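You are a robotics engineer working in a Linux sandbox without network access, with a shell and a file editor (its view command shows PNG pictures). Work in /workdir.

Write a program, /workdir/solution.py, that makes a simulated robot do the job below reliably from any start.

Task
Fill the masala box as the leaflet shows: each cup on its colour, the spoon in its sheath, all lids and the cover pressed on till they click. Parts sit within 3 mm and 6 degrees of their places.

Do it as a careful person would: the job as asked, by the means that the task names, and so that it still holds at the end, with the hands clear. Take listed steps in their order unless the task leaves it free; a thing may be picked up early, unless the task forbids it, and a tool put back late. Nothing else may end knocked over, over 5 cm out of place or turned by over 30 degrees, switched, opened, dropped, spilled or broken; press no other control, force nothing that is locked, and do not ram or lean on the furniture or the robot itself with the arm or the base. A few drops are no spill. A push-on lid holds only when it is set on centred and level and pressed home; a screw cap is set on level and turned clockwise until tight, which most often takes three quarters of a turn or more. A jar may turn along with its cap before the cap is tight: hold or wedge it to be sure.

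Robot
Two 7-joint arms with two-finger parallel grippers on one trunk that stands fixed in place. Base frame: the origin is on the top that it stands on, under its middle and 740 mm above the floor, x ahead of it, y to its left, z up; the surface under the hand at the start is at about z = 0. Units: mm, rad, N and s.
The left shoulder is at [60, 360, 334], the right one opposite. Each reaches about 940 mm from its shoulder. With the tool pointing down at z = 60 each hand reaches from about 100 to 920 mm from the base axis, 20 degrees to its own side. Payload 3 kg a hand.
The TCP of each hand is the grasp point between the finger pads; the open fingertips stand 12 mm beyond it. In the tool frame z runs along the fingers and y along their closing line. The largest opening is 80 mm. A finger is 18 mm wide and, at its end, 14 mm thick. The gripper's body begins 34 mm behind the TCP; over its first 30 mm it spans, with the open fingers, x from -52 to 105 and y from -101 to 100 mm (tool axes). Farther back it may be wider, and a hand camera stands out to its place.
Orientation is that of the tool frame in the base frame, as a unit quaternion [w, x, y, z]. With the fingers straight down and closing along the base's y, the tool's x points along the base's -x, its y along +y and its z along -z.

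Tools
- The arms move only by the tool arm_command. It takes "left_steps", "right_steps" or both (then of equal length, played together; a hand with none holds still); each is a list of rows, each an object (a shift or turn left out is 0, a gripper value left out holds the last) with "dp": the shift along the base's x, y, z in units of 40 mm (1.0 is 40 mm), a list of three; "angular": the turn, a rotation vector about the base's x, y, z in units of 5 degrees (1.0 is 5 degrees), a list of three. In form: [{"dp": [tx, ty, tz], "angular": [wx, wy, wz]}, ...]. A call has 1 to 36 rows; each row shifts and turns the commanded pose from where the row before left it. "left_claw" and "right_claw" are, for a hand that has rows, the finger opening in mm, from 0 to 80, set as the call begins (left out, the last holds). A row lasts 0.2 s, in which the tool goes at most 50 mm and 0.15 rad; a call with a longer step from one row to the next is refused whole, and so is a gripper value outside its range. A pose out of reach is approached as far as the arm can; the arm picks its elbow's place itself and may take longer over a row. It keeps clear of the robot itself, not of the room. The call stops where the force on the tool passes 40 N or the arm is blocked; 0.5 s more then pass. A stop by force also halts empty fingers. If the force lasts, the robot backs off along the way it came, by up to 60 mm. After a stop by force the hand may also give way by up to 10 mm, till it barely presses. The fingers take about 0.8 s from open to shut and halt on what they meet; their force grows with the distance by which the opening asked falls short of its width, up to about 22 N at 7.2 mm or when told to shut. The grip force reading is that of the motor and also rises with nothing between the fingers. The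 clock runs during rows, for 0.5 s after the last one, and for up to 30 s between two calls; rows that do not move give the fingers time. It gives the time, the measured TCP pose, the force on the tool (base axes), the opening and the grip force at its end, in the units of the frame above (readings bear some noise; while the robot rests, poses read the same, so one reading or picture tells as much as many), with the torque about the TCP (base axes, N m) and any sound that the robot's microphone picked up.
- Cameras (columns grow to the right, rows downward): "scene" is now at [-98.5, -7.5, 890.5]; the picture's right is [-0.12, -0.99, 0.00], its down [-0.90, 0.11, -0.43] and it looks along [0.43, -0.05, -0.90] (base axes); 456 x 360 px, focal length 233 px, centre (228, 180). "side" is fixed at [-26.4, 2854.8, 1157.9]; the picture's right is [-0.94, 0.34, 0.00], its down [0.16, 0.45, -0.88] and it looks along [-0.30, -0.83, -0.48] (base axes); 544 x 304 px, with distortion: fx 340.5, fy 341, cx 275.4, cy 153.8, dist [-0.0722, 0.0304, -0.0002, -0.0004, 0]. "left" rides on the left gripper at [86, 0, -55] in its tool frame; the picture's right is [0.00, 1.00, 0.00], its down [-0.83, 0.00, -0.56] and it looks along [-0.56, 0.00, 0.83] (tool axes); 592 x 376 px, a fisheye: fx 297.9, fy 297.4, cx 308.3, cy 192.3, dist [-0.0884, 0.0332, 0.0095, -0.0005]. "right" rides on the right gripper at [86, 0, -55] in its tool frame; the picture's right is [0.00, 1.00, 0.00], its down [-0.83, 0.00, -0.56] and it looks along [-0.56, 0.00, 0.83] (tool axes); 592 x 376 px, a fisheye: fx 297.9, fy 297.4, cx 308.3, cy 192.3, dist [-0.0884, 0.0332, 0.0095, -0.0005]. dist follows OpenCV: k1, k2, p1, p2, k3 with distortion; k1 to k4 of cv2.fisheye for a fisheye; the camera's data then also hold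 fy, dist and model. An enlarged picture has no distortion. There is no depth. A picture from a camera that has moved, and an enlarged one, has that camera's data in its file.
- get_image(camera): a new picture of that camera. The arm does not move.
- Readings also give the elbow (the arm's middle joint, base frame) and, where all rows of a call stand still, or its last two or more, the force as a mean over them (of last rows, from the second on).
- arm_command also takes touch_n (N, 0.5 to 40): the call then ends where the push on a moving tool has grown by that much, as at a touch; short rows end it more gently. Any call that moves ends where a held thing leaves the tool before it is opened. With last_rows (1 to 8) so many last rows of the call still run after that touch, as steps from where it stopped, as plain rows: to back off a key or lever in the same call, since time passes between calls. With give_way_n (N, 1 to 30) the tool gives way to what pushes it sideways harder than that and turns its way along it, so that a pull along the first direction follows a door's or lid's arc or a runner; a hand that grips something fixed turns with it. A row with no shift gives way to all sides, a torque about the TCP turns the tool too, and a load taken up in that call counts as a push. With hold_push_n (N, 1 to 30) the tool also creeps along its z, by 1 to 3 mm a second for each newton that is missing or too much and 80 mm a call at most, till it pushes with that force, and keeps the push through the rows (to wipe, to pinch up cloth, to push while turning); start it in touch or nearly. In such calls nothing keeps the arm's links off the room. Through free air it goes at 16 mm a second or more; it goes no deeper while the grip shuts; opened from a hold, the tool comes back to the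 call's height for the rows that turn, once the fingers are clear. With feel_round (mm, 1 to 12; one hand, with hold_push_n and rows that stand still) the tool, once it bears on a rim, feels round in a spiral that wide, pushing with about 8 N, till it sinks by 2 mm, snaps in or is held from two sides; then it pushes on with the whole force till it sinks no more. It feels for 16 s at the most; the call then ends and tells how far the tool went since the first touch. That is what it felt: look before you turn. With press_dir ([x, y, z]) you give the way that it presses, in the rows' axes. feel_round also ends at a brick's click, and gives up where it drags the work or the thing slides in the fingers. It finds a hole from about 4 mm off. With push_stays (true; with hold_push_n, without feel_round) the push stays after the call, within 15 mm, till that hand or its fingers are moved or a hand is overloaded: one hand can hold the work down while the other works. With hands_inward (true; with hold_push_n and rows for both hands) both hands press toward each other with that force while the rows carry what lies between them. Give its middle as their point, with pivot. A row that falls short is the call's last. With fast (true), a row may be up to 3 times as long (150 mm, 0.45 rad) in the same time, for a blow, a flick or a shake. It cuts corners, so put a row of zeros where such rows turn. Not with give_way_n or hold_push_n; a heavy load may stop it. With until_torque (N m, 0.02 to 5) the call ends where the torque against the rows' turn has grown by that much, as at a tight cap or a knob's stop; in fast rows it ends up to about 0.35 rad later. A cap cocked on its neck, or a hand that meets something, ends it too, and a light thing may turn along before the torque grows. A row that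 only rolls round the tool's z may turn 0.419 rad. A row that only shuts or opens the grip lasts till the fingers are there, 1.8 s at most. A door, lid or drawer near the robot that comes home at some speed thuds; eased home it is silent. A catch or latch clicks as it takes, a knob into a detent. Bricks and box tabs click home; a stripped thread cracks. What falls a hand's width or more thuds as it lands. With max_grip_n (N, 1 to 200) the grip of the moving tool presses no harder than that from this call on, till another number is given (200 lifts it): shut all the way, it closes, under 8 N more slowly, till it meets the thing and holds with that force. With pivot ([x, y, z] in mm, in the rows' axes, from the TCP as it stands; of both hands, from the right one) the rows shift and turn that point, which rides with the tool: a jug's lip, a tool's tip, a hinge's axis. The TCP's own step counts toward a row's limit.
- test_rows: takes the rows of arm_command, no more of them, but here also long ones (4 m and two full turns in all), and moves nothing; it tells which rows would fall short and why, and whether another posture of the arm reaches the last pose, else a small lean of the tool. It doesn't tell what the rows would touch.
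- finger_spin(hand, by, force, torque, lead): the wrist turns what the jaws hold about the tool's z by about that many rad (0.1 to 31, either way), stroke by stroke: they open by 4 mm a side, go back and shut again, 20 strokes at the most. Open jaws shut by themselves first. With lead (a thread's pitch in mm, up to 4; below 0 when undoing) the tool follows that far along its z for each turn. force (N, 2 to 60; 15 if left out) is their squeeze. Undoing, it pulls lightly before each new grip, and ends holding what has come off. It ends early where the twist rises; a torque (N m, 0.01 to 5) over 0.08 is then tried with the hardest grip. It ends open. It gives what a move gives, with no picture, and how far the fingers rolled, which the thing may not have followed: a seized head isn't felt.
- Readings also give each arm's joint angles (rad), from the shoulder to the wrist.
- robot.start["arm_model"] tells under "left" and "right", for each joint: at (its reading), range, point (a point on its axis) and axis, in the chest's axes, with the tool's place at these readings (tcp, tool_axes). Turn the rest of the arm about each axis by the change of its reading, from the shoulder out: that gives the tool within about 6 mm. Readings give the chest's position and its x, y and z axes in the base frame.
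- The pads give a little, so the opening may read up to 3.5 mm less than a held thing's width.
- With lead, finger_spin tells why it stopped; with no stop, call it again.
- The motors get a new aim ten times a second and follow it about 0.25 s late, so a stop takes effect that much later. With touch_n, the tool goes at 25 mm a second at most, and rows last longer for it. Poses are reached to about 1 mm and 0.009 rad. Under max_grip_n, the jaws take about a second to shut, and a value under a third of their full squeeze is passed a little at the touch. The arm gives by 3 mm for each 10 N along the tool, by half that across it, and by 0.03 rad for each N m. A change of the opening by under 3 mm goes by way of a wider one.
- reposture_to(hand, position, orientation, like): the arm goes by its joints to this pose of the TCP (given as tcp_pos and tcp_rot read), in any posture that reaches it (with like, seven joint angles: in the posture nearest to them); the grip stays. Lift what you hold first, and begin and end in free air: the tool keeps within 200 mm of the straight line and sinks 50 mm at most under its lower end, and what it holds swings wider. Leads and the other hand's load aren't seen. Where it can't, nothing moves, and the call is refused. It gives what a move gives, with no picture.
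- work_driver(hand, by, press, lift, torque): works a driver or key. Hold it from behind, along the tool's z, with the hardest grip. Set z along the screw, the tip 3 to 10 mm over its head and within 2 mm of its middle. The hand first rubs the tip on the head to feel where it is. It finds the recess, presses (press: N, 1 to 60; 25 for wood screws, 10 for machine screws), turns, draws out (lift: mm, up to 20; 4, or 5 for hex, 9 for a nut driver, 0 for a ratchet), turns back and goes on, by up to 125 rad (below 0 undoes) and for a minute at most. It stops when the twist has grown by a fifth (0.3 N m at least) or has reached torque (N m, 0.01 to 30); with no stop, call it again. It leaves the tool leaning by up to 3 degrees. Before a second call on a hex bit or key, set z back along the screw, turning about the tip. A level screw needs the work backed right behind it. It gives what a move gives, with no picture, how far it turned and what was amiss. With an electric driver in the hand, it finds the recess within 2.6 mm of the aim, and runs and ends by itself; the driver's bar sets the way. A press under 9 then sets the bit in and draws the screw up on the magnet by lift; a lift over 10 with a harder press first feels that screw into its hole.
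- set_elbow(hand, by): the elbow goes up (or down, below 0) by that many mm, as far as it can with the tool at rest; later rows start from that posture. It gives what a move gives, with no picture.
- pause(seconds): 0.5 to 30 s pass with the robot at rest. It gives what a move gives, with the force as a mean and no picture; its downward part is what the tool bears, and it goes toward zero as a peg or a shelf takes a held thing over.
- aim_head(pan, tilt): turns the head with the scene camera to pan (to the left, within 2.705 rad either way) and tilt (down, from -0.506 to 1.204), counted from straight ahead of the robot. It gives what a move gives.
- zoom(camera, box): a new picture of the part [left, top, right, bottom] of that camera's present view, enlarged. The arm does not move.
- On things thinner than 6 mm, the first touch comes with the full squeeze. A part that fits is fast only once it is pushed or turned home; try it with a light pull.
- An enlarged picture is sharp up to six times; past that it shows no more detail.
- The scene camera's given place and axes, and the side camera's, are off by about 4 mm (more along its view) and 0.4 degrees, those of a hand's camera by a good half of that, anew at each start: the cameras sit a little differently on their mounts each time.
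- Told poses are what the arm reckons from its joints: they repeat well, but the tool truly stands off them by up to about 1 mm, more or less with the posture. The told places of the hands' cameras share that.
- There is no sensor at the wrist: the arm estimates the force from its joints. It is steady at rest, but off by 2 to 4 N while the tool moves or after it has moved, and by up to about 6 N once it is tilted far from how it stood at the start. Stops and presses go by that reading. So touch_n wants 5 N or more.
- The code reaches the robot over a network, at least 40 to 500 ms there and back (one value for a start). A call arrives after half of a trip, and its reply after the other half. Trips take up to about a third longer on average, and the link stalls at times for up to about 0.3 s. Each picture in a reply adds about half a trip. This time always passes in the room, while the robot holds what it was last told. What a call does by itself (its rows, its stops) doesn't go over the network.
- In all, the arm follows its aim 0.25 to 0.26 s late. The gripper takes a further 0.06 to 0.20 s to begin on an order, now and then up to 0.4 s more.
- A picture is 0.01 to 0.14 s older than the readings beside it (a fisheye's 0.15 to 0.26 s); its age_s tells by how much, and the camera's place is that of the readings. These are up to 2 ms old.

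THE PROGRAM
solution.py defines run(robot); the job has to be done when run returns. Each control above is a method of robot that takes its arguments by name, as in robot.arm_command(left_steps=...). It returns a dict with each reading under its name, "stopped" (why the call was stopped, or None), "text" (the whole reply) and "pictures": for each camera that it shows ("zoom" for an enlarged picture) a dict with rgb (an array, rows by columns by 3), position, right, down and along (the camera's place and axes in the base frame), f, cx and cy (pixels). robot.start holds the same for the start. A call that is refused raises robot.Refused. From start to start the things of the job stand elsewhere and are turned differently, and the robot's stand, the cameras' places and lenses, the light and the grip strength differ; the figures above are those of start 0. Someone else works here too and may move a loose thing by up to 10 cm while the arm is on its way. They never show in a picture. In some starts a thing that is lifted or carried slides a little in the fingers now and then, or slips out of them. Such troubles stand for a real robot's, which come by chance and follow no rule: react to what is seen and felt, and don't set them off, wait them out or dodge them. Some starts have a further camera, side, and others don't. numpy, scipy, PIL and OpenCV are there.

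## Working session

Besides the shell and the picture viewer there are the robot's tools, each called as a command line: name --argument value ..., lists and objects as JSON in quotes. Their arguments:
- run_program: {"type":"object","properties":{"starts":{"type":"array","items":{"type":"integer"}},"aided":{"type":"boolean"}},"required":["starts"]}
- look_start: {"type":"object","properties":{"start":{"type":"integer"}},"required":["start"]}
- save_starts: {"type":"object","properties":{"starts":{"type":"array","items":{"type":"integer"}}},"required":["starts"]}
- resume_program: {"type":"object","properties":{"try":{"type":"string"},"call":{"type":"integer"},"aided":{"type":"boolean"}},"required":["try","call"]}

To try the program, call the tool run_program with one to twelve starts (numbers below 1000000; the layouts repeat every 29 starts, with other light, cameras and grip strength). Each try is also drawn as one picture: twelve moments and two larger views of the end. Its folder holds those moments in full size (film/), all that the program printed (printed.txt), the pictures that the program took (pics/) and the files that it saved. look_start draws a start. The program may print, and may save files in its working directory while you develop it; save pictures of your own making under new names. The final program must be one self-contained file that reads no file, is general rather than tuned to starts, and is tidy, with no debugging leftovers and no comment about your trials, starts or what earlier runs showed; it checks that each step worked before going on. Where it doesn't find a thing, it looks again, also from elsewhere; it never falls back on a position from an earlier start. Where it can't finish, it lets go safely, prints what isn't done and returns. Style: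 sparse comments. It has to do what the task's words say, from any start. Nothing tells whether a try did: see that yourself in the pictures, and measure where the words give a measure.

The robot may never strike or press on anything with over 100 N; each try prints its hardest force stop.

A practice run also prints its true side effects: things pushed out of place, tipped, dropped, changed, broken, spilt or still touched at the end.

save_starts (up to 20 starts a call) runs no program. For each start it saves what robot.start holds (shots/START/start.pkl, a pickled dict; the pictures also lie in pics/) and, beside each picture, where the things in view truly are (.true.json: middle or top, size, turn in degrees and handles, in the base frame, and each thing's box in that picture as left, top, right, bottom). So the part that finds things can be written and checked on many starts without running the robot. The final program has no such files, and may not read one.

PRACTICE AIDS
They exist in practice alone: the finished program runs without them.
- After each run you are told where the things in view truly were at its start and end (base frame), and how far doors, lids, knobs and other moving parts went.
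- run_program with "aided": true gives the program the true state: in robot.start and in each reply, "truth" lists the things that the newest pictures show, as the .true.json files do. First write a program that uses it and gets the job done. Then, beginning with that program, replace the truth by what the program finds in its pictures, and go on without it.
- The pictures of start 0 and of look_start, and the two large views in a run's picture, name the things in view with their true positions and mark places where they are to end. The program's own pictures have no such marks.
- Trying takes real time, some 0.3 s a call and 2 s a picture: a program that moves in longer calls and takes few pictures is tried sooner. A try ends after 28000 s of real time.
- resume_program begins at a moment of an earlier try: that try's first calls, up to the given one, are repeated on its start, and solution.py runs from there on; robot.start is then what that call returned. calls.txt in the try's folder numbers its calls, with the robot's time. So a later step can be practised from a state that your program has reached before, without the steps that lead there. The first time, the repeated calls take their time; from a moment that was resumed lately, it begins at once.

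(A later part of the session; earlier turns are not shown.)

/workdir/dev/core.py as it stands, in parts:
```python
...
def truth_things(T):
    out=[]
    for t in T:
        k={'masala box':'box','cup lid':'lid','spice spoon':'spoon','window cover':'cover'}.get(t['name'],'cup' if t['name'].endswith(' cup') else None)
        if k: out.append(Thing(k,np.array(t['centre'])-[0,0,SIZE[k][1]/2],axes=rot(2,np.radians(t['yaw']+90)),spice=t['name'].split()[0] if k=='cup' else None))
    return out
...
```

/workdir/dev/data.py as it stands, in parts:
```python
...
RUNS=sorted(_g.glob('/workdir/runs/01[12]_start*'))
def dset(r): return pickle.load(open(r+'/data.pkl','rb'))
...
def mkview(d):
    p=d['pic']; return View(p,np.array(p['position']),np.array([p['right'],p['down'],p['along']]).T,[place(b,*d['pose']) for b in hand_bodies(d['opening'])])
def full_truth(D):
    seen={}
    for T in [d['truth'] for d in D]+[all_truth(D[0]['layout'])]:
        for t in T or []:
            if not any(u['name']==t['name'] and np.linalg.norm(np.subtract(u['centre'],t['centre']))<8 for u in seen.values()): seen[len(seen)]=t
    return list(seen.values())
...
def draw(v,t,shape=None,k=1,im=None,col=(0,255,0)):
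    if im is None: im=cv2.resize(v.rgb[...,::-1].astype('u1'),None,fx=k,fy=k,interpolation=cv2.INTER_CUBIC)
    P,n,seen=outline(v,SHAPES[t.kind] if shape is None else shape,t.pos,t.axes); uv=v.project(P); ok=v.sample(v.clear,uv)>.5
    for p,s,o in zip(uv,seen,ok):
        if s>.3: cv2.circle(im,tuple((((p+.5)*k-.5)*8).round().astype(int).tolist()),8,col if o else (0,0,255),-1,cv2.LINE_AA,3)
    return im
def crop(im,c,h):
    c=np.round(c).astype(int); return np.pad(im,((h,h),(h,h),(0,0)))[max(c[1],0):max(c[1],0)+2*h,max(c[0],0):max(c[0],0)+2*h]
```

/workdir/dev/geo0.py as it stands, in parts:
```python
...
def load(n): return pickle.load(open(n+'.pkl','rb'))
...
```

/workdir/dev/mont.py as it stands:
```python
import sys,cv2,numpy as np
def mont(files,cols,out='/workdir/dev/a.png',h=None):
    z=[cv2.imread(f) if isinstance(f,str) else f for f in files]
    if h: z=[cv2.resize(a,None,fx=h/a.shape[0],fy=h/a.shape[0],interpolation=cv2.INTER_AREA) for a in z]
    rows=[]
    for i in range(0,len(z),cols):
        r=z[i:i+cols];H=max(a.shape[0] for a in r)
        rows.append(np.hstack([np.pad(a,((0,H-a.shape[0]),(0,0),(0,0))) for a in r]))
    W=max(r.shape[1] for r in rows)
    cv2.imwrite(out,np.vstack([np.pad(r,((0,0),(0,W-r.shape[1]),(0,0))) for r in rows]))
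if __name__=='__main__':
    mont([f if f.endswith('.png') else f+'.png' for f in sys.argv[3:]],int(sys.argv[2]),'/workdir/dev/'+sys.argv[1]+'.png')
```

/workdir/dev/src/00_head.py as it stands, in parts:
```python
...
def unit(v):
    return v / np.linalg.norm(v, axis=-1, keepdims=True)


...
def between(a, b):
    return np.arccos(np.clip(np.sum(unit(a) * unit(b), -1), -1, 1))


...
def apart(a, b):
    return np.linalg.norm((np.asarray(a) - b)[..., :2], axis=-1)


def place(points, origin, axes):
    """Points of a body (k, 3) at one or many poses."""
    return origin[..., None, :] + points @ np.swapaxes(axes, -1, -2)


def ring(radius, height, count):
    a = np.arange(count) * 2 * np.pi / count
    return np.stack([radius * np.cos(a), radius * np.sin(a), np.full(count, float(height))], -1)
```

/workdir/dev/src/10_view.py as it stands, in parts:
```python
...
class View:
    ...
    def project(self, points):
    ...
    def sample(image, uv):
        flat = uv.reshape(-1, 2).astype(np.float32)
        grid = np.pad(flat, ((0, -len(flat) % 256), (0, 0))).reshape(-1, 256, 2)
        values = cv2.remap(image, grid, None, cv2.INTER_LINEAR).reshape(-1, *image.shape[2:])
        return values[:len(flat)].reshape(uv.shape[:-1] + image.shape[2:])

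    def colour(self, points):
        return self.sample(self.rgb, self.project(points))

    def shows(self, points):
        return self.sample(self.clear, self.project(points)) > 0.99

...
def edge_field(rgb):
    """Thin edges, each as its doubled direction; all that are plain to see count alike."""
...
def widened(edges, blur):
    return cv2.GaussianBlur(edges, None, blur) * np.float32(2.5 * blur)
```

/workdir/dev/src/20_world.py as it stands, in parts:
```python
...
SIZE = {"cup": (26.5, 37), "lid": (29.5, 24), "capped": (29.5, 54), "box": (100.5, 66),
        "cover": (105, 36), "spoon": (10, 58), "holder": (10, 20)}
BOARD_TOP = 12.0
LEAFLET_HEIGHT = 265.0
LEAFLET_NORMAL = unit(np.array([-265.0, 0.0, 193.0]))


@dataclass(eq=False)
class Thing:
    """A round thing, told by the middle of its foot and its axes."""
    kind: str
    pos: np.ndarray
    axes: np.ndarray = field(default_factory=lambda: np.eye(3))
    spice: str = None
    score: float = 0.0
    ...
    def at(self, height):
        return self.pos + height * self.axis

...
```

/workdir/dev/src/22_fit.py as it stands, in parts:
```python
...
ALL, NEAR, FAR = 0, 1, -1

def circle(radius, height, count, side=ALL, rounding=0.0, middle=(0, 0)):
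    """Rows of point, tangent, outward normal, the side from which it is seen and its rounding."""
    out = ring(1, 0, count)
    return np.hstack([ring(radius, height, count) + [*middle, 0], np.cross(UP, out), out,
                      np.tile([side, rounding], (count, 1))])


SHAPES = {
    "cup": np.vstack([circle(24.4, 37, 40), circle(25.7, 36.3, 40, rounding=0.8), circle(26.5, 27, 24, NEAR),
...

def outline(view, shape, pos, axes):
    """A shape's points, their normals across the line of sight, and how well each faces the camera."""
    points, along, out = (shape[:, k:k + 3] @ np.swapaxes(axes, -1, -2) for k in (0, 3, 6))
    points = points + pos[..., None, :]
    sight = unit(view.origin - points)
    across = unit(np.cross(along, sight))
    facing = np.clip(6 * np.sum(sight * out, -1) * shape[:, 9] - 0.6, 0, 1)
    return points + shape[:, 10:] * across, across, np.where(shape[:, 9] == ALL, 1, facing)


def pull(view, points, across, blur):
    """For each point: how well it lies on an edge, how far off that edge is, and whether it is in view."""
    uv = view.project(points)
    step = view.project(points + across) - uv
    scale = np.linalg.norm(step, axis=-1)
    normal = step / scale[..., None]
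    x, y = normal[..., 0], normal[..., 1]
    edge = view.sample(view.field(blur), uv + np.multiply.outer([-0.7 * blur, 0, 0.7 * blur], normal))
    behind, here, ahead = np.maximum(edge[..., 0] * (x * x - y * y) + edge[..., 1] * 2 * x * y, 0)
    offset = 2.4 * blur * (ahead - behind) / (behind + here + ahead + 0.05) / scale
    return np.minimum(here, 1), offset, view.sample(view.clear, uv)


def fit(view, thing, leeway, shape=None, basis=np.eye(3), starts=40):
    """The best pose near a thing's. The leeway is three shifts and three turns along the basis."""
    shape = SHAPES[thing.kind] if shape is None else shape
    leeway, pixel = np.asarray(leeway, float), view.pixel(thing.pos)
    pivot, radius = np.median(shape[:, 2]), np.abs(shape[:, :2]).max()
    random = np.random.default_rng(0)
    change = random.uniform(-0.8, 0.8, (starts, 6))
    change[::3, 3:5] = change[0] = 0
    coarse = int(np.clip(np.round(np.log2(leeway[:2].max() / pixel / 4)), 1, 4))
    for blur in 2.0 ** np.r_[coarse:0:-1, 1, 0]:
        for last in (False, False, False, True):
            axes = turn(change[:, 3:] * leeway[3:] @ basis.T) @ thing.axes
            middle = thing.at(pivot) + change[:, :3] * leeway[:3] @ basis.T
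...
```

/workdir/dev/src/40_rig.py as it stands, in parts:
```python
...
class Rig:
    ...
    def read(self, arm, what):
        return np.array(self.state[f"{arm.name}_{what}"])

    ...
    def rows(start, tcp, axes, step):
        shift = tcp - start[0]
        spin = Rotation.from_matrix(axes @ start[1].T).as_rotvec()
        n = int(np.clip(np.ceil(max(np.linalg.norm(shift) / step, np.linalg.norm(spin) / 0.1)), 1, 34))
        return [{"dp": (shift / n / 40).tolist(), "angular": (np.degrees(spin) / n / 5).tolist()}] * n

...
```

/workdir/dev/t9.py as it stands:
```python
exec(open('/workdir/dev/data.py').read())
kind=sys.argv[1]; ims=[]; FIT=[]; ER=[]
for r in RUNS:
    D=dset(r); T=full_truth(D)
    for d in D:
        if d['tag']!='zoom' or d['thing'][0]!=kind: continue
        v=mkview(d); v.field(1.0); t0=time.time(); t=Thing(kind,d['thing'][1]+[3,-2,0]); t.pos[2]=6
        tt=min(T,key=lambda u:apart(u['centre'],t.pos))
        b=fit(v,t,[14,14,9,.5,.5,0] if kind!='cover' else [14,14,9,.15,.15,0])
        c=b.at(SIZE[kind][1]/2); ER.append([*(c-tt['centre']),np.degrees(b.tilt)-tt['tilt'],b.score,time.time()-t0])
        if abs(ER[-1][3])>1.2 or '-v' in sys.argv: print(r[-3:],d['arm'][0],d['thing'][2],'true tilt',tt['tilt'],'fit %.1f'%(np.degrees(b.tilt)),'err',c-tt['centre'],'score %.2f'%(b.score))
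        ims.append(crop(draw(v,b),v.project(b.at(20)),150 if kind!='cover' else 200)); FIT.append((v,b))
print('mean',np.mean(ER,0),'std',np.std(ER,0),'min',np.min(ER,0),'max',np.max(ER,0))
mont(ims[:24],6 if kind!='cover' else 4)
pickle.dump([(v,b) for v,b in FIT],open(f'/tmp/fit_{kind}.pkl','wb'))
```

View /workdir/dev/a.png

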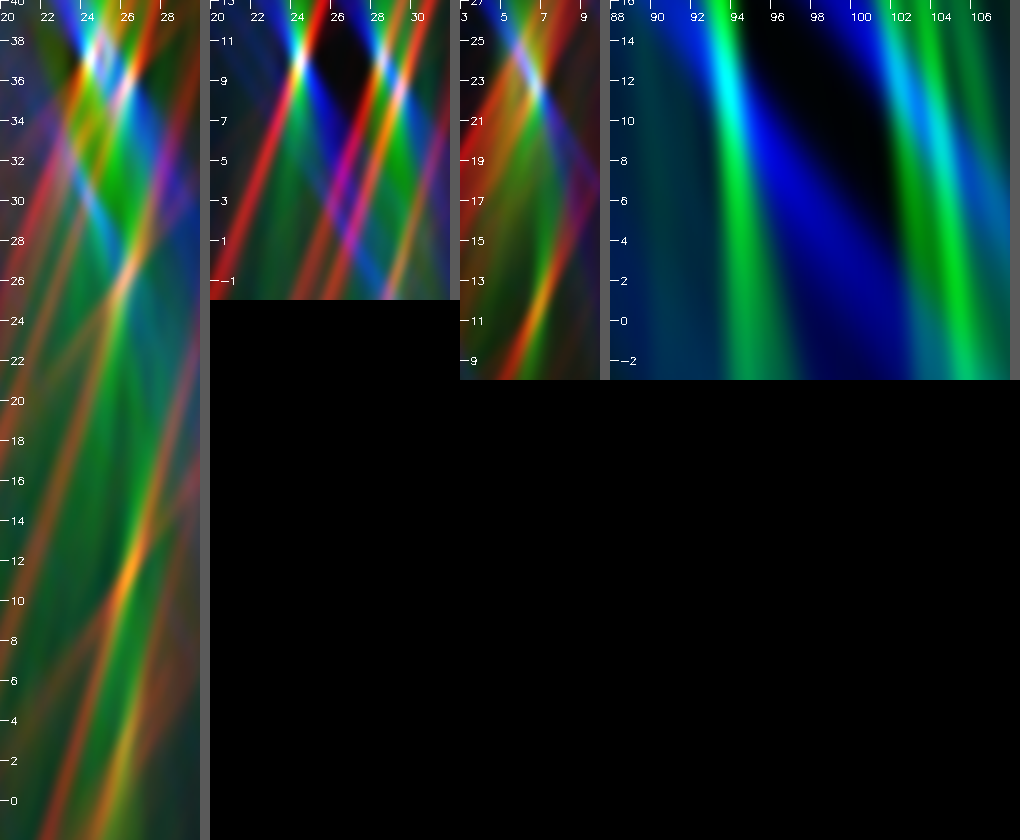

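```bash
cd /workdir; python3 - <<'E'
p='dev/src/22_fit.py'; s=open(p).read()
a=s.index('SHAPES = {'); b=s.index('def outline')
s=s[:a]+'''def capped_shape(lid):
    return np.vstack([lid[:-8] + np.eye(10)[2] * LID_ON_CUP, circle(26.4, 11.5, 24, NEAR)])


LID_ON_CUP = 30.0
SHAPES = {
    "cup": np.vstack([circle(24.4, 37, 40), circle(26.4, 35.9, 40), circle(26.4, 26.4, 24, NEAR),
                      circle(26.4, 11.5, 24, NEAR), circle(24.4, 30, 20, FAR)]),
    "lid": np.vstack([circle(24.5, 10, 40), circle(28.5, 10, 24), circle(29.5, 8.6, 32), circle(6.8, 22.6, 20),
                      circle(29.3, 0, 12, NEAR), circle(26.8, 1.3, 8, FAR)]),
    "cover": np.vstack([circle(93.7, 12, 72), circle(102.3, 12, 36), circle(104.5, 9.3, 60), circle(13, 33, 16)]),
}
SHAPES["capped"] = capped_shape(SHAPES["lid"])


'''+s[b:]
s=s.replace('side=ALL, rounding=0.0, middle','side=ALL, middle').replace('outward normal, the side from which it is seen and its rounding.','outward normal and the side from which it is seen.').replace('''np.cross(UP, out), out,
                      np.tile([side, rounding], (count, 1))])''','np.cross(UP, out), out, np.full((count, 1), side)])').replace("points + shape[:, 10:] * across, across","points, across").replace("pivot, radius = np.median(shape[:, 2]), np.abs(shape[:, :2]).max()","pivot = np.median(shape[:, 2])")
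open(p,'w').write(s)
E
for k in cup cover lid; do python3 dev/t9.py $k; done
cat > dev/t11.py <<'E'
exec(open('/workdir/dev/data.py').read())
ims=[]
for r in RUNS:
    for d in dset(r):
        if d['tag']=='zoom' and d['thing'][0]=='spoon':
            v=mkview(d); ims.append(cv2.resize(crop(v.rgb[...,::-1].astype('u1'),v.project(d['thing'][1]+[0,0,32]),90),None,fx=2,fy=2,interpolation=cv2.INTER_CUBIC))
mont(ims,5)
E
python3 dev/t11.py
```

```text
130 l salt true tilt 0 fit 2.8 err [ -1.02  -4.9  -14.87] score 0.56
137 l pepper true tilt 0 fit 22.2 err [ 5.96 -3.36  3.19] score 0.65
mean [-0.21 -0.35 -0.45  1.19  0.77  0.1 ] std [1.83 1.88 3.28 4.01 0.08 0.01] min [ -3.23  -4.9  -14.87  -0.33   0.56   0.07] max [ 5.96  3.1   3.54 22.2   0.86  0.15]
125 r None true tilt 6 fit 8.7 err [-0.69 -1.89  2.7 ] score 0.52
mean [0.64 0.64 1.79 0.76 0.74 0.14] std [1.25 1.46 1.25 0.77 0.09 0.05] min [-1.11 -1.89 -0.71  0.2   0.52  0.06] max [2.61 2.65 3.86 2.74 0.8  0.2 ]
mean [-0.18 -0.77 -1.11  0.38  0.78  0.12] std [1.57 1.53 2.59 0.28 0.04 0.04] min [-3.85 -3.01 -6.42 -0.17  0.71  0.06] max [3.21 2.6  4.4  1.12 0.85 0.22]
```

View /workdir/dev/a.png

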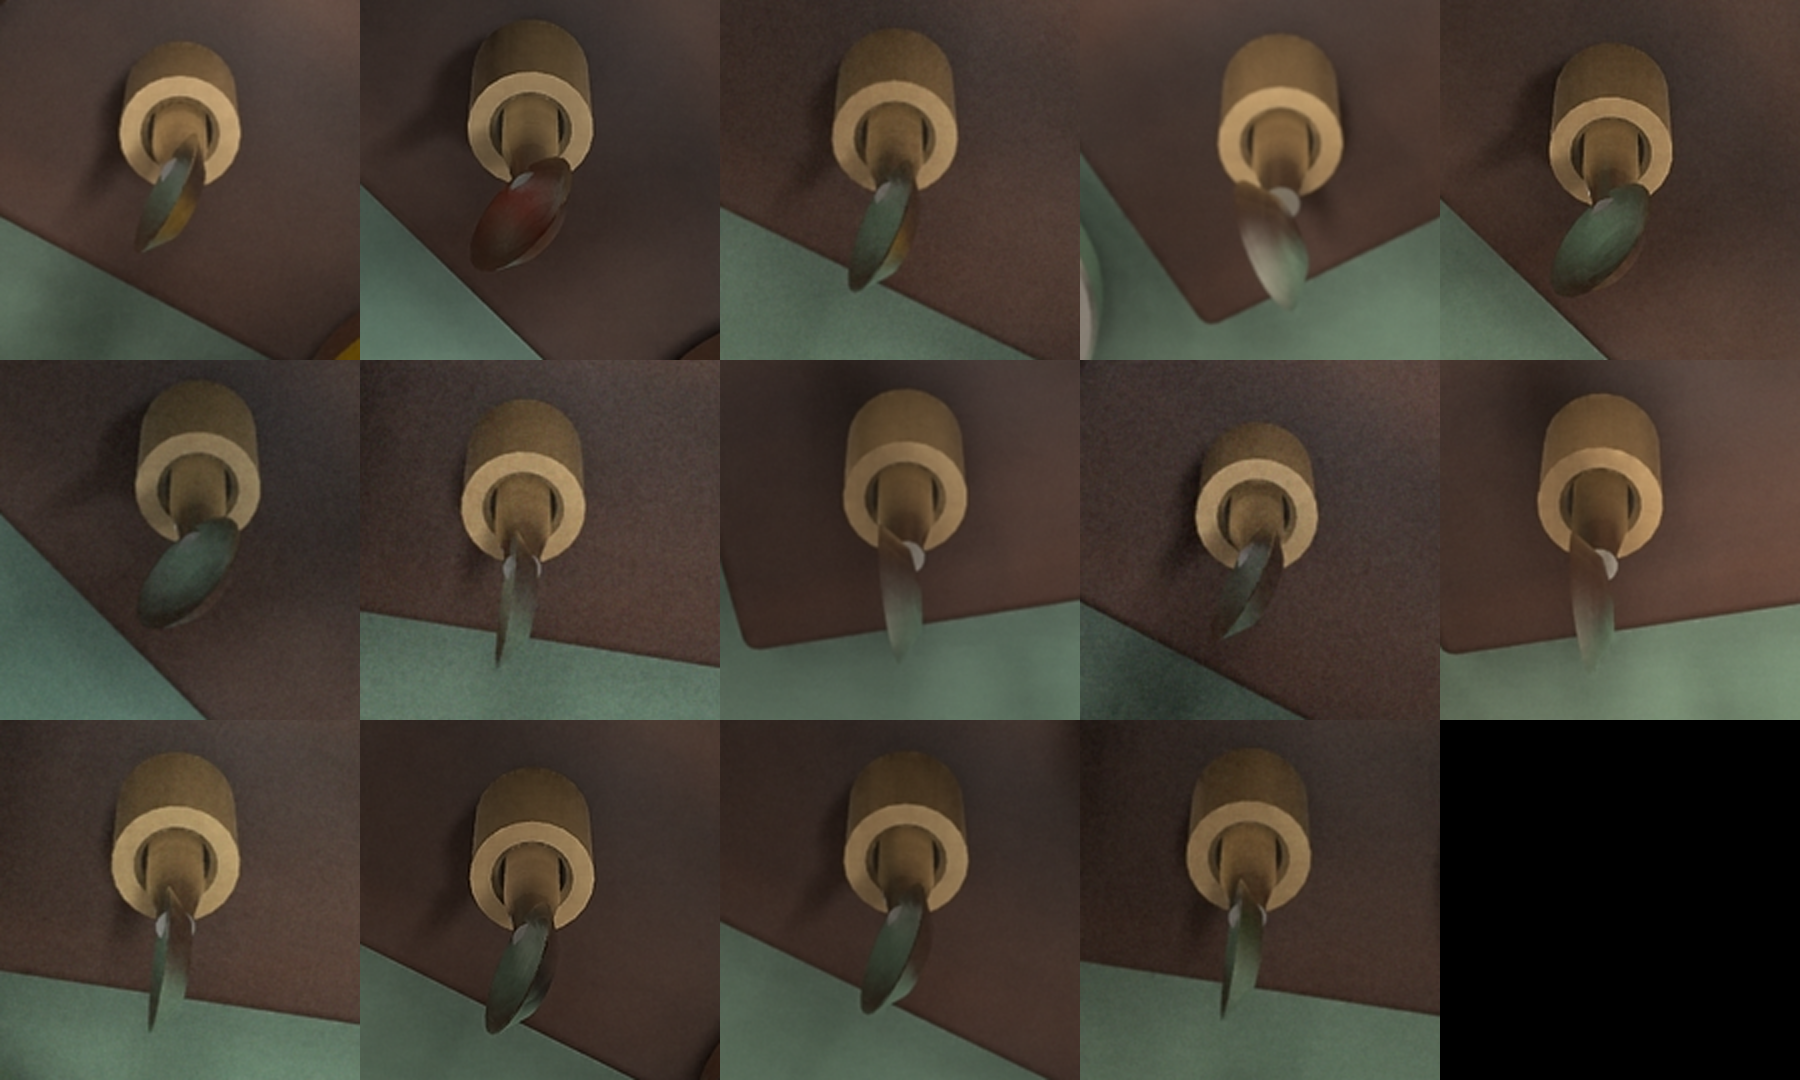

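```bash
cd /workdir; cat > dev/t12.py <<'E'
exec(open('/workdir/dev/data.py').read())
SE=[(0,0)]+[64*np.array([np.cos(a),np.sin(a)]) for a in np.radians([30,90,150,-150,-90,-30])]
BOX=np.vstack([circle(100,66,90)]+[circle(25.3,4.3,24,middle=m) for m in SE]+[circle(8,22,12,middle=(85.3,0)),circle(5,22,12,middle=(85.3,0))])
HOLD=np.vstack([circle(9,20,32),circle(5.7,20,16)])
F=[];FH=[];ims=[]
for r in RUNS:
    D=dset(r); T=full_truth(D); b=[t for t in truth_things(T) if t.kind=='box'][0]
    for d in D:
        if d['tag'] in('zoom','roll') and d['thing'][0]=='box':
            v=mkview(d); t=fit(v,b,[8,8,8,.02,.02,.05],BOX); F.append((v,t))
            if d['tag']=='zoom': print(r[-3:],t.pos-b.pos,np.degrees(Rotation.from_matrix(t.axes@b.axes.T).as_rotvec()),'%.2f'%t.score); ims.append(crop(draw(v,t,BOX),v.project(t.at(30)),210))
        if d['tag']=='zoom' and d['thing'][0]=='spoon':
            v=mkview(d); t=fit(v,Thing('spoon',d['thing'][1]),[8,8,.1,0,0,0],HOLD); FH.append((v,t))
def heat(F,mids,r0,r1,h0,h1,k=2):
    R,H=np.meshgrid(np.arange(r0,r1,.1),np.arange(h1,h0,-.1)); acc=np.zeros(R.shape+(3,)); cnt=np.zeros(3)+1e-6
    for v,t in F:
      for m in mids:
        c=t.pos+t.axes[:,:2]@m
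        for o in ring(1,0,12):
            o=t.axes@o; P=c+R[...,None]*o+H[...,None]*t.axis; s=unit(v.origin-P.mean((0,1))); f=s@o
            ch=2 if f>0.15 else 0 if f<-0.25 else 1
            m_,_,cl=pull(v,P,np.broadcast_to(unit(np.cross(np.cross(t.axis,o),s)),P.shape),1.0); acc[...,ch]+=m_*cl; cnt[ch]+=cl.mean()
    im=cv2.resize((acc/cnt*300).clip(0,255).astype('u1'),None,fx=2,fy=2)
    for r in range(r0,r1,2): cv2.line(im,(int((r-r0)*20),0),(int((r-r0)*20),8),(255,255,255)); cv2.putText(im,str(r),(int((r-r0)*20),20),0,.35,(255,255,255))
    for h in range(h1,h0,-2): cv2.line(im,(0,int((h1-h)*20)),(8,int((h1-h)*20)),(255,255,255)); cv2.putText(im,str(h),(10,int((h1-h)*20)+4),0,.35,(255,255,255))
    return np.pad(im,((0,0),(0,10),(0,0)),constant_values=90)
out=[heat(F,[(0,0)],94,106,56,72),heat(F[::2],SE[1:],22,34,0,14),heat(F,[(85.3,0)],2,11,12,27),heat(FH,[(0,0)],2,11,-2,24)]
mont([np.vstack([np.hstack([np.pad(o,((0,520-o.shape[0]),(0,0),(0,0))) for o in out])]),ims[0],ims[5]],3)
# seat and sheath places
for nm,sh,m in [('sheath',BOX[-24:],(85.3,0))]+[('seat',circle(25.3,4.3,32,middle=m),m) for m in SE]:
    e=[]
    for v,t in F:
        u=fit(v,t,[2,2,0,0,0,0],sh,starts=8); e.append([*((u.pos-t.pos)@t.axes)[:2],u.score])
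    print(nm,np.round(m,1),np.median(e,0),np.std(e,0))
# bowl
def bowl(off,w,h,zc,n=32):
    a=np.arange(n)*2*np.pi/n; z=np.zeros(n)
    return np.stack([z+off,w*np.cos(a),zc+h*np.sin(a),z,-w*np.sin(a),h*np.cos(a),z,np.cos(a),np.sin(a),z],1)
res=[]
for off in np.arange(-3,3.1,.5):
  for w in (8,8.5,9):
    for h in (11,11.5,12,12.5):
      for top in (57,58,59):
        sc=[]
        for v,t in FH:
            P,ac,_=outline(v,bowl(off,w,h,top-h),t.pos,np.eye(3)); sc.append(pull(v,P,ac,2.0)[0].mean())
        res.append((np.mean(sc),off,w,h,top))
print(np.array(sorted(res)[::-1][:5]))
_,off,w,h,top=max(res)
for v,t in FH:
    ya=np.radians(np.arange(-180,180,4)); P,ac,_=outline(v,bowl(off,w,h,top-h),np.tile(t.pos,(len(ya),1)),rot(2,ya)); sc=pull(v,P,ac,2.0)[0].mean(1); print(int(np.degrees(ya[sc.argmax()])),'%.2f'%sc.max(),'%.2f'%t.score,end=' | ')
E
python3 dev/t12.py
```

```text
116 [ 0.19 -1.16 -6.11] [ 0.31 -0.05 -0.61] 0.80
117 [-1.68  1.07  0.32] [0.32 0.17 0.36] 0.78
118 [-0.28 -0.58 -0.92] [-0.1   0.18 -0.25] 0.75
119 [ 0.23 -3.4  -1.45] [-0.48 -0.17 -0.27] 0.78
120 [ 1.34 -2.83 -1.15] [ 0.24  0.14 -0.43] 0.80
122 [ 2.12  3.13 -1.87] [ 0.56 -0.31  0.06] 0.76
125 [-1.82 -2.48 -0.83] [-0.01 -0.31 -0.11] 0.77
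126 [-0.22 -0.81 -2.43] [0.22 0.02 0.34] 0.78
127 [ 1.56 -2.37 -3.37] [-0.05  0.08  0.07] 0.76
137 [-0.28  1.53  4.2 ] [ 0.09 -0.07 -0.52] 0.80
138 [-2.06 -2.39  0.39] [-0.05  0.04 -0.26] 0.78
140 [ 1.31 -0.14 -2.28] [ 0.03 -0.    0.55] 0.77
143 [-2.43 -0.49 -1.76] [ 0.01 -0.11 -0.1 ] 0.79
sheath [85.3  0. ] [ 0.79 -0.12  0.49] [0.65 0.43 0.06]
seat [0 0] [0.7  0.19 0.69] [1.05 1.05 0.06]
seat [55.4 32. ] [0.2  0.16 0.91] [0.16 0.14 0.03]
seat [ 0. 64.] [-0.03  0.29  0.9 ] [0.19 0.15 0.03]
seat [-55.4  32. ] [-0.25  0.15  0.9 ] [0.17 0.16 0.04]
seat [-55.4 -32. ] [-0.25 -0.13  0.86] [0.19 0.26 0.04]
seat [  0. -64.] [ 0.04 -0.23  0.83] [0.25 0.31 0.04]
seat [ 55.4 -32. ] [ 0.17 -0.18  0.9 ] [0.19 0.14 0.03]
[[ 0.61 -2.    8.   11.   58.  ]
 [ 0.6  -2.    8.5  11.   58.  ]
 [ 0.59 -2.    8.   11.5  58.  ]
 [ 0.59 -2.    8.   11.5  59.  ]
 [ 0.57 -2.    8.   12.   59.  ]]
0 0.60 0.66 | 0 0.77 0.70 | 0 0.63 0.73 | 0 0.40 0.71 | 0 0.77 0.67 | 0 0.77 0.73 | 4 0.70 0.72 | 0 0.37 0.70 | 0 0.52 0.71 | 0 0.41 0.67 | 0 0.63 0.55 | 0 0.68 0.70 | 0 0.66 0.74 | 4 0.72 0.71 | 
```

View /workdir/dev/a.png

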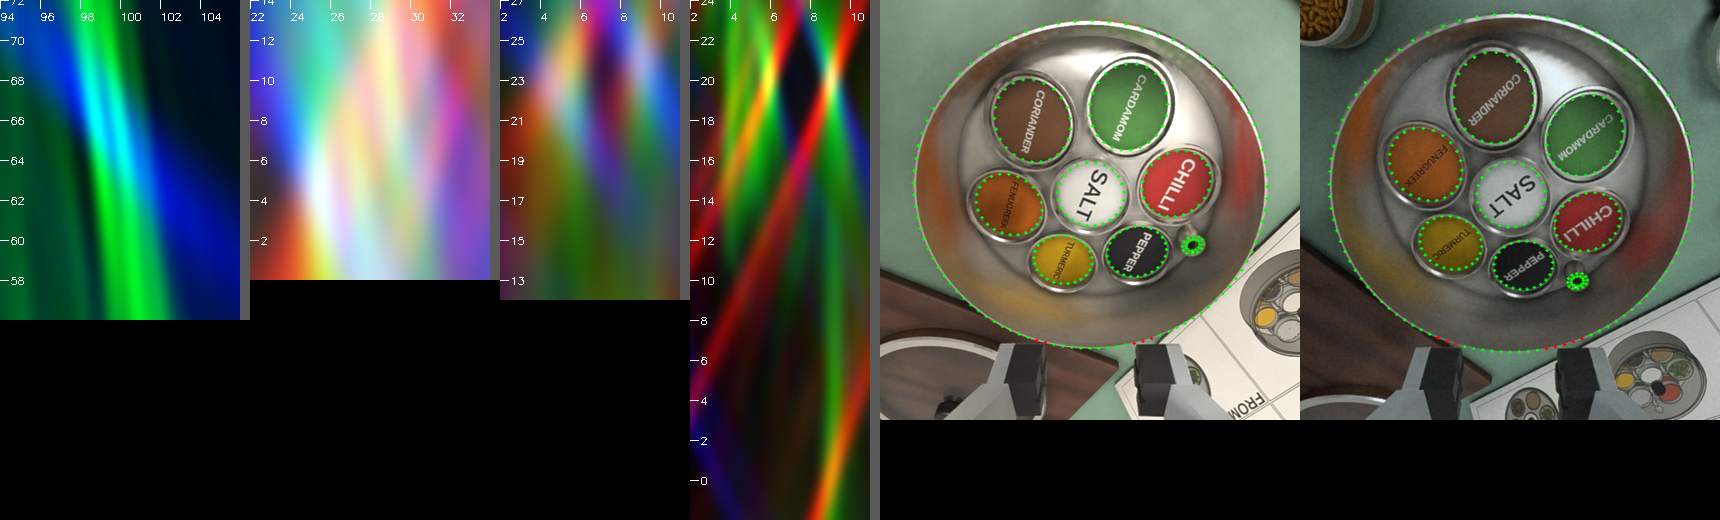

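```bash
cd /workdir; python3 - <<'E'
p='dev/src/22_fit.py'; s=open(p).read()
a=s.index('def capped_shape'); b=s.index('def outline')
s=s[:a]+'''def bowl_rim(count=32):
    """The upright oval of the spoon's bowl, which is open toward -x."""
    c, s, _ = ring(1, 0, count).T
    return np.stack([0 * c - 2, 8.3 * c, 47 + 11.2 * s, 0 * c, -8.3 * s, 11.2 * c, 0 * c, c, s, 0 * c], 1)


def raised(shape, offset):
    return shape + np.r_[offset, np.zeros(7)]


SHAPES = {
    "cup": np.vstack([circle(24.4, 37, 40), circle(26.4, 35.9, 40), circle(26.4, 26.4, 24, NEAR),
                      circle(26.4, 11.5, 24, NEAR), circle(24.4, 30, 20, FAR)]),
    "lid": np.vstack([circle(24.5, 10, 40), circle(28.5, 10, 24), circle(29.5, 8.6, 32), circle(6.8, 22.6, 20),
                      circle(29.3, 0, 12, NEAR), circle(26.8, 1.3, 8, FAR)]),
    "cover": np.vstack([circle(93.7, 12, 72), circle(102.3, 12, 36), circle(104.5, 9.3, 60), circle(13, 33, 16)]),
    "rim": np.vstack([circle(98.5, 66, 48), circle(100, 66, 60)]),
    "disc": circle(25.2, 0, 24),
    "sheath": np.vstack([circle(5, 23, 12), circle(8.7, 23, 12)]),
    "holder": np.vstack([circle(9, 20, 32), circle(6.1, 20, 16), circle(9, 0, 12, NEAR)]),
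    "spoon": bowl_rim(),
}
SHAPES["capped"] = np.vstack([raised(SHAPES["lid"][:-8], UP * LID_ON_CUP), circle(26.4, 11.5, 24, NEAR)])
SHAPES["box"] = np.vstack([SHAPES["rim"]] + [raised(SHAPES["disc"], seat) for seat in SEATS.values()])


'''+s[b:]
s=s.replace("def circle(radius, height, count, side=ALL, middle=(0, 0)):","def circle(radius, height, count, side=ALL):").replace(" + [*middle, 0]","")
open(p,'w').write(s)
p='dev/src/20_world.py'; s=open(p).read()
s=s.replace('''BOARD_TOP = 12.0
''','''BOARD_TOP = 12.0
LID_ON_CUP = 30.0
# The leaflet's order and seats, in the box's axes: x points at the sheath.
SEATS = {spice: rot(2, np.radians(angle)) @ [radius, 0, 4] for spice, radius, angle in (
    ("salt", 0, 0), ("chilli", 64, 30), ("pepper", 64, -30), ("cardamom", 64, 90), ("turmeric", 64, -90),
    ("fenugreek", 64, -150), ("coriander", 64, 150))}
SHEATH = np.array([85.8, 0.0, 4.0])
# Colours as log(red / green), log(green / blue), log(brightness).
SPICE_TINTS = {"salt": (0.03, 0.06, 5.3), "chilli": (1.12, 0.31, 4.9), "pepper": (0.12, 0.1, 3.5),
               "cardamom": (-0.14, 0.75, 4.75), "turmeric": (0.32, 1.82, 5.2), "fenugreek": (0.47, 0.99, 4.9),
               "coriander": (0.31, 0.54, 4.8)}
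''')
open(p,'w').write(s)
E
cat > dev/src/24_find.py <<'E'
# ---------------------------------------------------------------- finding things

def tint(rgb):
    red, green, blue = np.moveaxis(np.log(rgb + 8), -1, 0)
    return np.stack([red - green, green - blue, np.log(rgb.max(-1) + 8)], -1)


def floor_kinds(rgb):
    """Where the table and where a board shows."""
    warm, yellow, bright = np.moveaxis(tint(rgb), -1, 0)
    return ((warm < -0.1) & (warm > -0.55) & (yellow > -0.06) & (yellow < 0.42),
            (warm > 0.1) & (warm < 0.42) & (np.abs(yellow - 0.08) < 0.17) & (bright > 3.5) & (bright < 4.85))


def from_above(view, height, step, slant=0.95):
    """A level grid of points under the camera, their colours, and which of them are seen."""
    reach = (view.origin[2] - height) * np.tan(slant)
    x, y = (np.arange(max(low, middle - reach), min(high, middle + reach), step)
            for middle, (low, high) in zip(view.origin, WORK_AREA))
    points = np.stack(np.broadcast_arrays(x[:, None], y, height), -1)
    uv = view.project(points)
    return points, view.sample(view.rgb, uv), (view.sample(view.clear, uv) > 0.99) & (apart(points, view.origin) < reach)


def peaks(score, least, spacing, most):
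    top = (score >= cv2.dilate(score, np.ones((spacing, spacing)))) & (score > least)
    return np.argwhere(top)[np.argsort(-score[top])[:most]]


def ring_places(view, radius, height, least, most):
    """Where a level or tilted ring of this radius may lie."""
    step = 1.5 if radius < 50 else 2.5
    points, rgb, seen = from_above(view, height, step)
    edges = widened(edge_field(rgb) * seen[..., None], 2.0)
    edges /= np.maximum(np.linalg.norm(edges, axis=-1, keepdims=True), 1)
    half, round_, best = int(radius / step) + 3, ring(1, 0, 360)[:, :2], 0
    for squash, angle in [(1, 0)] + [(0.8, a) for a in np.radians([0, 45, 90, 135]) if radius < 50]:
        axes = rot(2, angle)[:2, :2]
        cells = np.round(round_ * [squash, 1] @ axes.T * radius / step).astype(int) + half
        x, y = unit(round_ / [squash, 1] @ axes.T).T
        kernel = np.zeros((2 * half + 1, 2 * half + 1, 2), np.float32)
        np.add.at(kernel, (cells[:, 1], cells[:, 0]), np.stack([x * x - y * y, 2 * x * y], 1) / 360)
        best = np.maximum(best, sum(cv2.filter2D(edges[..., k], -1, kernel[..., k], borderType=cv2.BORDER_CONSTANT)
                                    for k in (0, 1)))
    return [points[i, j] for i, j in peaks(best * seen, least, 2 * half - 5, most)]


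def on_floor(view, point, radius):
    around = point * [1, 1, 0] + ring(radius, 6, 36)
    return np.mean(np.any(floor_kinds(view.colour(around[view.shows(around)])), 0)) > 0.3 if view.shows(around).any() else False


def filling(view, thing):
    """The colour inside a cup or behind a lid's glass."""
    inside = place(np.vstack([ring(r, SIZE[thing.kind][1] - 14 * (thing.kind != "cup"), 24) for r in (13, 16, 19)]), thing.pos, thing.axes)
    return tint(np.median(view.colour(inside), 0))


E
sed -i 's/^BOARD_TOP = 12.0/WORK_AREA = ((40, 800), (-940, 620))\nBOARD_TOP = 12.0/' dev/src/20_world.py
cat > dev/t13.py <<'E'
exec(open('/workdir/dev/data.py').read())
ROWS=[]; t0=time.time()
for r in RUNS:
    D=dset(r); T=full_truth(D); TH=truth_things(T); box=[t for t in TH if t.kind=='box'][0]; got={}
    for d in D:
        if d['tag']!='survey': continue
        v=mkview(d)
        for p in ring_places(v,26,25,0.3,16):
            if apart(p,box.pos)<115 or not on_floor(v,p,40): continue
            sight=unit(v.origin-p); f=[]
            for k,h in (('cup',43),('lid',16)):
                c=p+sight*(h-25)/sight[2]; f.append(fit(v,Thing(k,c*[1,1,0]+[0,0,6]),[12,12,8,.5,.5,0],starts=20))
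            t=min(TH,key=lambda t:apart(t.at(20),p)); e=apart(t.at(20),p); kind=t.kind if e<22 else 'none'
            g=f[kind=='lid']; err=apart(g.at(SIZE[g.kind][1]/2),t.at(SIZE[t.kind][1]/2))
            tt=min(T,key=lambda u:apart(u['centre'],t.pos))
            ROWS.append((r[-3:],kind,t.spice,np.degrees(between(sight,UP)),f[0].score,f[1].score,err,abs(np.degrees(g.tilt)-tt['tilt']),filling(v,f[0]),filling(v,f[1]),v.shows(g.at(20)+ring(28,0,20)).mean()))
            if kind!='none': got[t]=got.get(t,0)+1
    print(r[-3:],[got.get(t,0) for t in TH if t.kind in('cup','lid')],round(time.time()-t0))
pickle.dump(ROWS,open('/tmp/rows.pkl','wb'))
E
python3 dev/t13.py; cat > dev/t14.py <<'E'
import pickle,numpy as np
np.set_printoptions(precision=2,suppress=True,linewidth=160)
R=pickle.load(open('/tmp/rows.pkl','rb')); P=[0,2,10,50,90,98,100]
for k in ('cup','lid','none'):
  for lo,hi in((0,35),(35,60)):
    A=np.array([r[3:8] for r in R if r[1]==k and lo<=r[3]<hi and r[10]>.85])
    if len(A): print(k,lo,len(A),'cup',np.percentile(A[:,1],P),'lid',np.percentile(A[:,2],P),'\n   diff',np.percentile(A[:,1]-A[:,2],P),'err',np.percentile(A[:,3],P[3:]),'tilt',np.percentile(A[:,4],P[3:]))
E
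python3 dev/t14.py
```

```text
116 [4, 4, 3, 4, 4, 3, 5, 2, 3, 4, 2, 4, 5, 3] 8
117 [3, 4, 3, 3, 3, 3, 3, 3, 4, 6, 3, 4, 5, 5] 16
118 [3, 4, 4, 3, 3, 2, 3, 4, 3, 3, 5, 5, 5, 4] 23
119 [5, 3, 3, 3, 3, 3, 4, 3, 3, 1, 3, 3, 4, 4] 30
120 [4, 7, 3, 3, 3, 4, 3, 4, 5, 3, 2, 4, 3, 4] 37
122 [2, 3, 2, 4, 2, 4, 3, 3, 5, 2, 5, 3, 4, 4] 44
125 [4, 3, 3, 3, 4, 3, 2, 5, 4, 1, 3, 2, 4, 0] 51
126 [3, 4, 2, 2, 2, 3, 5, 5, 2, 2, 6, 1, 0, 2] 58
127 [5, 4, 4, 1, 3, 3, 3, 2, 3, 1, 3, 3, 3, 5] 66
130 [3, 4, 4, 3, 4, 4, 3, 5, 5, 3, 3, 5, 3, 4] 74
137 [3, 3, 3, 2, 2, 2, 2, 3, 3, 3, 7, 4, 4, 4] 81
138 [5, 2, 4, 3, 4, 4, 3, 4, 2, 3, 3, 4, 3, 4] 89
140 [4, 4, 3, 5, 3, 4, 4, 3, 6, 3, 2, 1, 2, 4] 97
143 [5, 3, 2, 3, 5, 3, 3, 4, 3, 3, 5, 4, 4, 4] 106
cup 0 169 cup [0.6  0.62 0.66 0.76 0.85 0.88 0.94] lid [0.45 0.47 0.51 0.6  0.7  0.73 0.74] 
   diff [-0.    0.06  0.09  0.16  0.21  0.24  0.3 ] err [ 2.57  5.24  6.15 12.29] tilt [ 3.97  7.99 12.68 18.55]
cup 35 114 cup [0.38 0.41 0.5  0.73 0.81 0.83 0.84] lid [0.37 0.39 0.44 0.57 0.68 0.73 0.79] 
   diff [-0.06  0.01  0.03  0.13  0.21  0.23  0.24] err [ 3.64 27.85 40.27 55.61] tilt [ 2.74 10.95 34.61 36.86]
lid 0 165 cup [0.56 0.58 0.62 0.69 0.74 0.76 0.79] lid [0.64 0.68 0.72 0.82 0.85 0.87 0.88] 
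   diff [-0.24 -0.21 -0.17 -0.12 -0.07 -0.04 -0.02] err [2.08 4.49 6.15 6.96] tilt [ 1.04  2.78  5.43 34.92]
lid 35 125 cup [0.48 0.51 0.57 0.67 0.75 0.78 0.81] lid [0.52 0.53 0.61 0.75 0.84 0.85 0.87] 
   diff [-0.14 -0.13 -0.11 -0.07 -0.02  0.    0.05] err [ 3.97  7.61 10.74 12.48] tilt [ 2.5   5.23  6.91 18.14]
none 0 242 cup [0.15 0.18 0.19 0.23 0.29 0.37 0.53] lid [0.12 0.14 0.16 0.22 0.27 0.35 0.52] 
   diff [-0.04 -0.03 -0.01  0.02  0.05  0.07  0.08] err [ 72.73 181.77 261.14 318.48] tilt [16.33 32.24 36.3  47.12]
none 35 187 cup [0.2  0.21 0.23 0.31 0.74 0.82 0.86] lid [0.17 0.19 0.22 0.3  0.64 0.71 0.74] 
   diff [-0.2  -0.05 -0.03  0.02  0.13  0.2   0.24] err [ 51.77 151.98 227.13 409.16] tilt [15.75 34.58 39.03 42.9 ]
```

```bash
cd /workdir; cat > dev/t15.py <<'E'
exec(open('/workdir/dev/data.py').read())
ims=[]
for r,i in (('012_start125',-1),('012_start126',-2),('012_start127',3),('012_start119',9)):
    D=dset('/workdir/runs/'+r); T=full_truth(D); t=[t for t in truth_things(T) if t.kind in('cup','lid')][i]; print(r,t.kind,t.pos)
    for d in D:
        if d['tag']!='survey': continue
        v=mkview(d); ang=np.degrees(between(v.origin-t.pos,UP))
        if ang<55 and v.shows(t.at(10)):
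            around=t.pos*[1,1,0]+ring(40,6,36); print('  ',d['aim'],round(ang),on_floor(v,t.pos,40),[round(float(apart(p,t.pos))) for p in ring_places(v,26,25,0.3,30)],tint(np.median(v.colour(around),0)))
            ims.append(cv2.resize(crop(v.rgb[...,::-1].astype('u1'),v.project(t.at(10)),60),None,fx=2,fy=2))
mont(ims,6)
E
python3 dev/t15.py
```

```text
012_start125 lid [ 223. -271.    6.]
   (250, -150) 20 False [2, 321, 255, 201, 409, 175, 152, 208, 233, 191, 547, 334, 267, 250, 539, 323, 96, 245, 260, 323, 294, 316, 164, 136] [-0.02  0.22  4.41]
   (250, -400) 21 False [270, 267, 204, 236, 1, 250, 189, 195, 179, 290, 156, 329, 377, 226, 286, 262, 128, 144] [-0.05  0.21  4.89]
012_start126 lid [ 155. -637.    0.]
   (250, -150) 55 False [698, 601, 322, 824, 805, 508, 404, 460, 504, 453, 399, 878, 50, 894, 862, 582, 633, 574, 588, 614, 383, 720, 536, 268, 677, 842, 894, 735, 889] [-0.08  0.23  4.67]
   (250, -400) 36 False [311, 162, 596, 14, 492, 493, 445, 439, 438, 389, 392, 636, 689, 682, 535, 575, 633, 600, 548, 218, 277, 226, 553, 567, 567, 325, 602, 86, 129, 177] [-0.09  0.23  4.61]
   (250, -620) 15 False [162, 5, 302, 212, 79, 181, 227, 214, 142] [-0.07  0.22  4.56]
   (500, -620) 45 False [173, 11, 369, 345, 460, 272, 574, 478, 351, 94, 301, 569, 391, 350, 127] [-0.04  0.2   4.51]
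   (500, -400) 50 False [11, 444, 390, 169, 478, 550, 438, 492, 576, 655, 391, 571, 402, 619, 596, 711, 373, 814, 276, 214, 353, 577, 515, 687, 703, 741, 472, 606, 418, 273] [-0.06  0.21  4.68]
012_start127 cup [294.  448.    0.5]
   (250, 350) 17 True [196, 3, 102, 90, 252, 312, 504, 468, 511, 453, 451, 310, 513, 86, 478, 148, 54, 396, 242, 425, 385, 136, 304, 415, 151, 351] [-0.14  0.14  4.76]
012_start119 lid [221. 345.   0.]
   (250, -150) 55 True [609, 448, 323, 463, 141, 471, 518, 577, 516, 570, 527, 141, 870, 660, 795, 388, 671, 91, 396, 656, 296] [-0.14  0.13  4.93]
   (250, 350) 5 True [138, 95, 118, 290, 3, 333, 418, 293, 63, 162, 45, 322, 199] [-0.13  0.15  4.78]
```

View /workdir/dev/a.png

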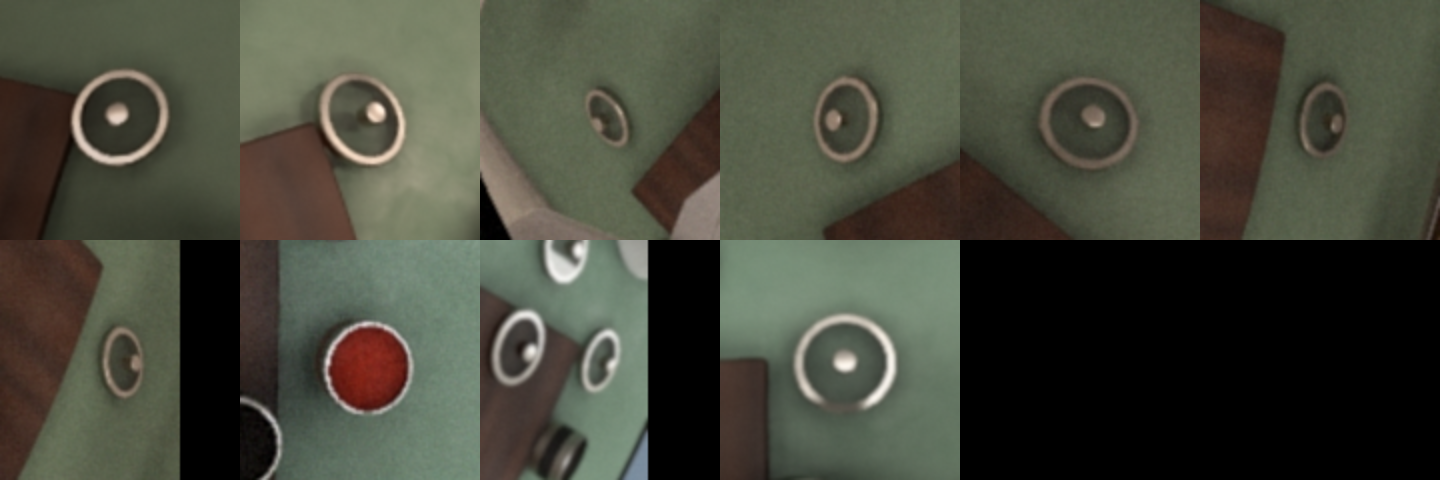

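```bash
cd /workdir; cat > dev/t16.py <<'E'
exec(open('/workdir/dev/data.py').read())
A=[]
for r in RUNS:
    D=dset(r)
    for arm in ('left','right'):
        o=[]
        for d in D:
            if d['tag']!='survey' or d['arm']!=arm: continue
            v=mkview(d); P,rgb,seen=from_above(v,0,5); t=tint(rgb[seen]); g=t[(t[:,1]-t[:,0]>0.17)&(t[:,1]-t[:,0]<0.5)]
            b=t[(t[:,1]-t[:,0]<0)&(t[:,0]+t[:,1]>0.15)&(t[:,2]<4.7)]
            body=place(np.array([(22,y,-42) for y in np.linspace(-60,60,40)],float),*d['pose'])
            o.append(np.r_[np.median(g,0),np.median(b,0),np.median(tint(v.colour(body)),0)])
        o=np.array(o); m=np.median(o,0); A.append(np.r_[m[:2],m[:2]-m[6:8],m[3:5]-m[6:8],m[3:5]-m[:2]]); print(r[-3:],arm[0],m,o.std(0)[[0,1,6,7]])
print(np.mean(A,0),np.std(A,0))
E
python3 dev/t16.py
```

```text
116 l [-0.16  0.16  4.97  0.21  0.11  4.46  0.    0.    2.08] [0. 0. 0. 0.]
116 r [-0.15  0.16  4.79  0.19  0.1   4.45  0.    0.    2.08] [0. 0. 0. 0.]
117 l [-0.19  0.13  4.86  0.2   0.09  4.32  0.    0.    2.08] [0. 0. 0. 0.]
117 r [-0.17  0.16  4.68  0.21  0.11  4.29  0.    0.    2.08] [0. 0. 0. 0.]
118 l [-0.16  0.16  4.92  0.23  0.12  4.4   0.    0.    2.08] [0. 0. 0. 0.]
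118 r [-0.27  0.11  4.79  0.14  0.08  4.23  0.    0.    2.08] [0. 0. 0. 0.]
119 l [-0.15  0.17  4.87  0.23  0.12  4.41  0.    0.    2.08] [0. 0. 0. 0.]
119 r [-0.17  0.15  4.72  0.21  0.1   4.29  0.    0.    2.08] [0. 0. 0. 0.]
120 l [-0.15  0.18  4.84  0.24  0.14  4.34  0.    0.    2.08] [0. 0. 0. 0.]
120 r [-0.12  0.22  4.64  0.26  0.17  4.29  0.    0.    2.08] [0. 0. 0. 0.]
122 l [-0.23  0.12  4.88  0.17  0.08  4.35  0.    0.    2.08] [0. 0. 0. 0.]
122 r [-0.13  0.18  4.8   0.24  0.13  4.37  0.    0.    2.08] [0. 0. 0. 0.]
125 l [-0.18  0.14  4.9   0.2   0.1   4.4   0.    0.    2.08] [0. 0. 0. 0.]
125 r [-0.06  0.23  4.62  0.32  0.18  4.3   0.    0.    2.08] [0. 0. 0. 0.]
126 l [-0.16  0.15  4.83  0.23  0.11  4.35  0.    0.    2.08] [0. 0. 0. 0.]
126 r [-0.07  0.22  4.66  0.29  0.17  4.32  0.    0.    2.08] [0. 0. 0. 0.]
127 l [-0.17  0.13  4.86  0.21  0.09  4.38  0.    0.    2.08] [0. 0. 0. 0.]
127 r [-0.18  0.14  4.78  0.17  0.09  4.43  0.    0.    2.08] [0. 0. 0. 0.]
130 l [-0.13  0.18  4.88  0.26  0.14  4.38  0.    0.    2.08] [0. 0. 0. 0.]
130 r [-0.18  0.16  4.71  0.2   0.11  4.23  0.    0.    2.08] [0. 0. 0. 0.]
137 l [-0.19  0.16  4.95  0.2   0.12  4.47  0.    0.    2.08] [0. 0. 0. 0.]
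137 r [-0.13  0.18  4.79  0.23  0.12  4.37  0.    0.    2.08] [0. 0. 0. 0.]
138 l [-0.17  0.17  4.82  0.23  0.13  4.33  0.    0.    2.08] [0. 0. 0. 0.]
138 r [-0.15  0.18  4.75  0.22  0.13  4.32  0.    0.    2.08] [0. 0. 0. 0.]
140 l [-0.16  0.16  4.86  0.23  0.12  4.41  0.    0.    2.08] [0. 0. 0. 0.]
140 r [-0.19  0.13  4.72  0.19  0.08  4.26  0.    0.    2.08] [0. 0. 0. 0.]
143 l [-0.15  0.18  4.8   0.23  0.13  4.34  0.    0.    2.08] [0. 0. 0. 0.]
143 r [-0.11  0.21  4.67  0.26  0.17  4.35  0.    0.    2.08] [0. 0. 0. 0.]
[-0.16  0.16 -0.16  0.16  0.22  0.12  0.38 -0.05] [0.04 0.03 0.04 0.03 0.04 0.03 0.01 0.01]
```

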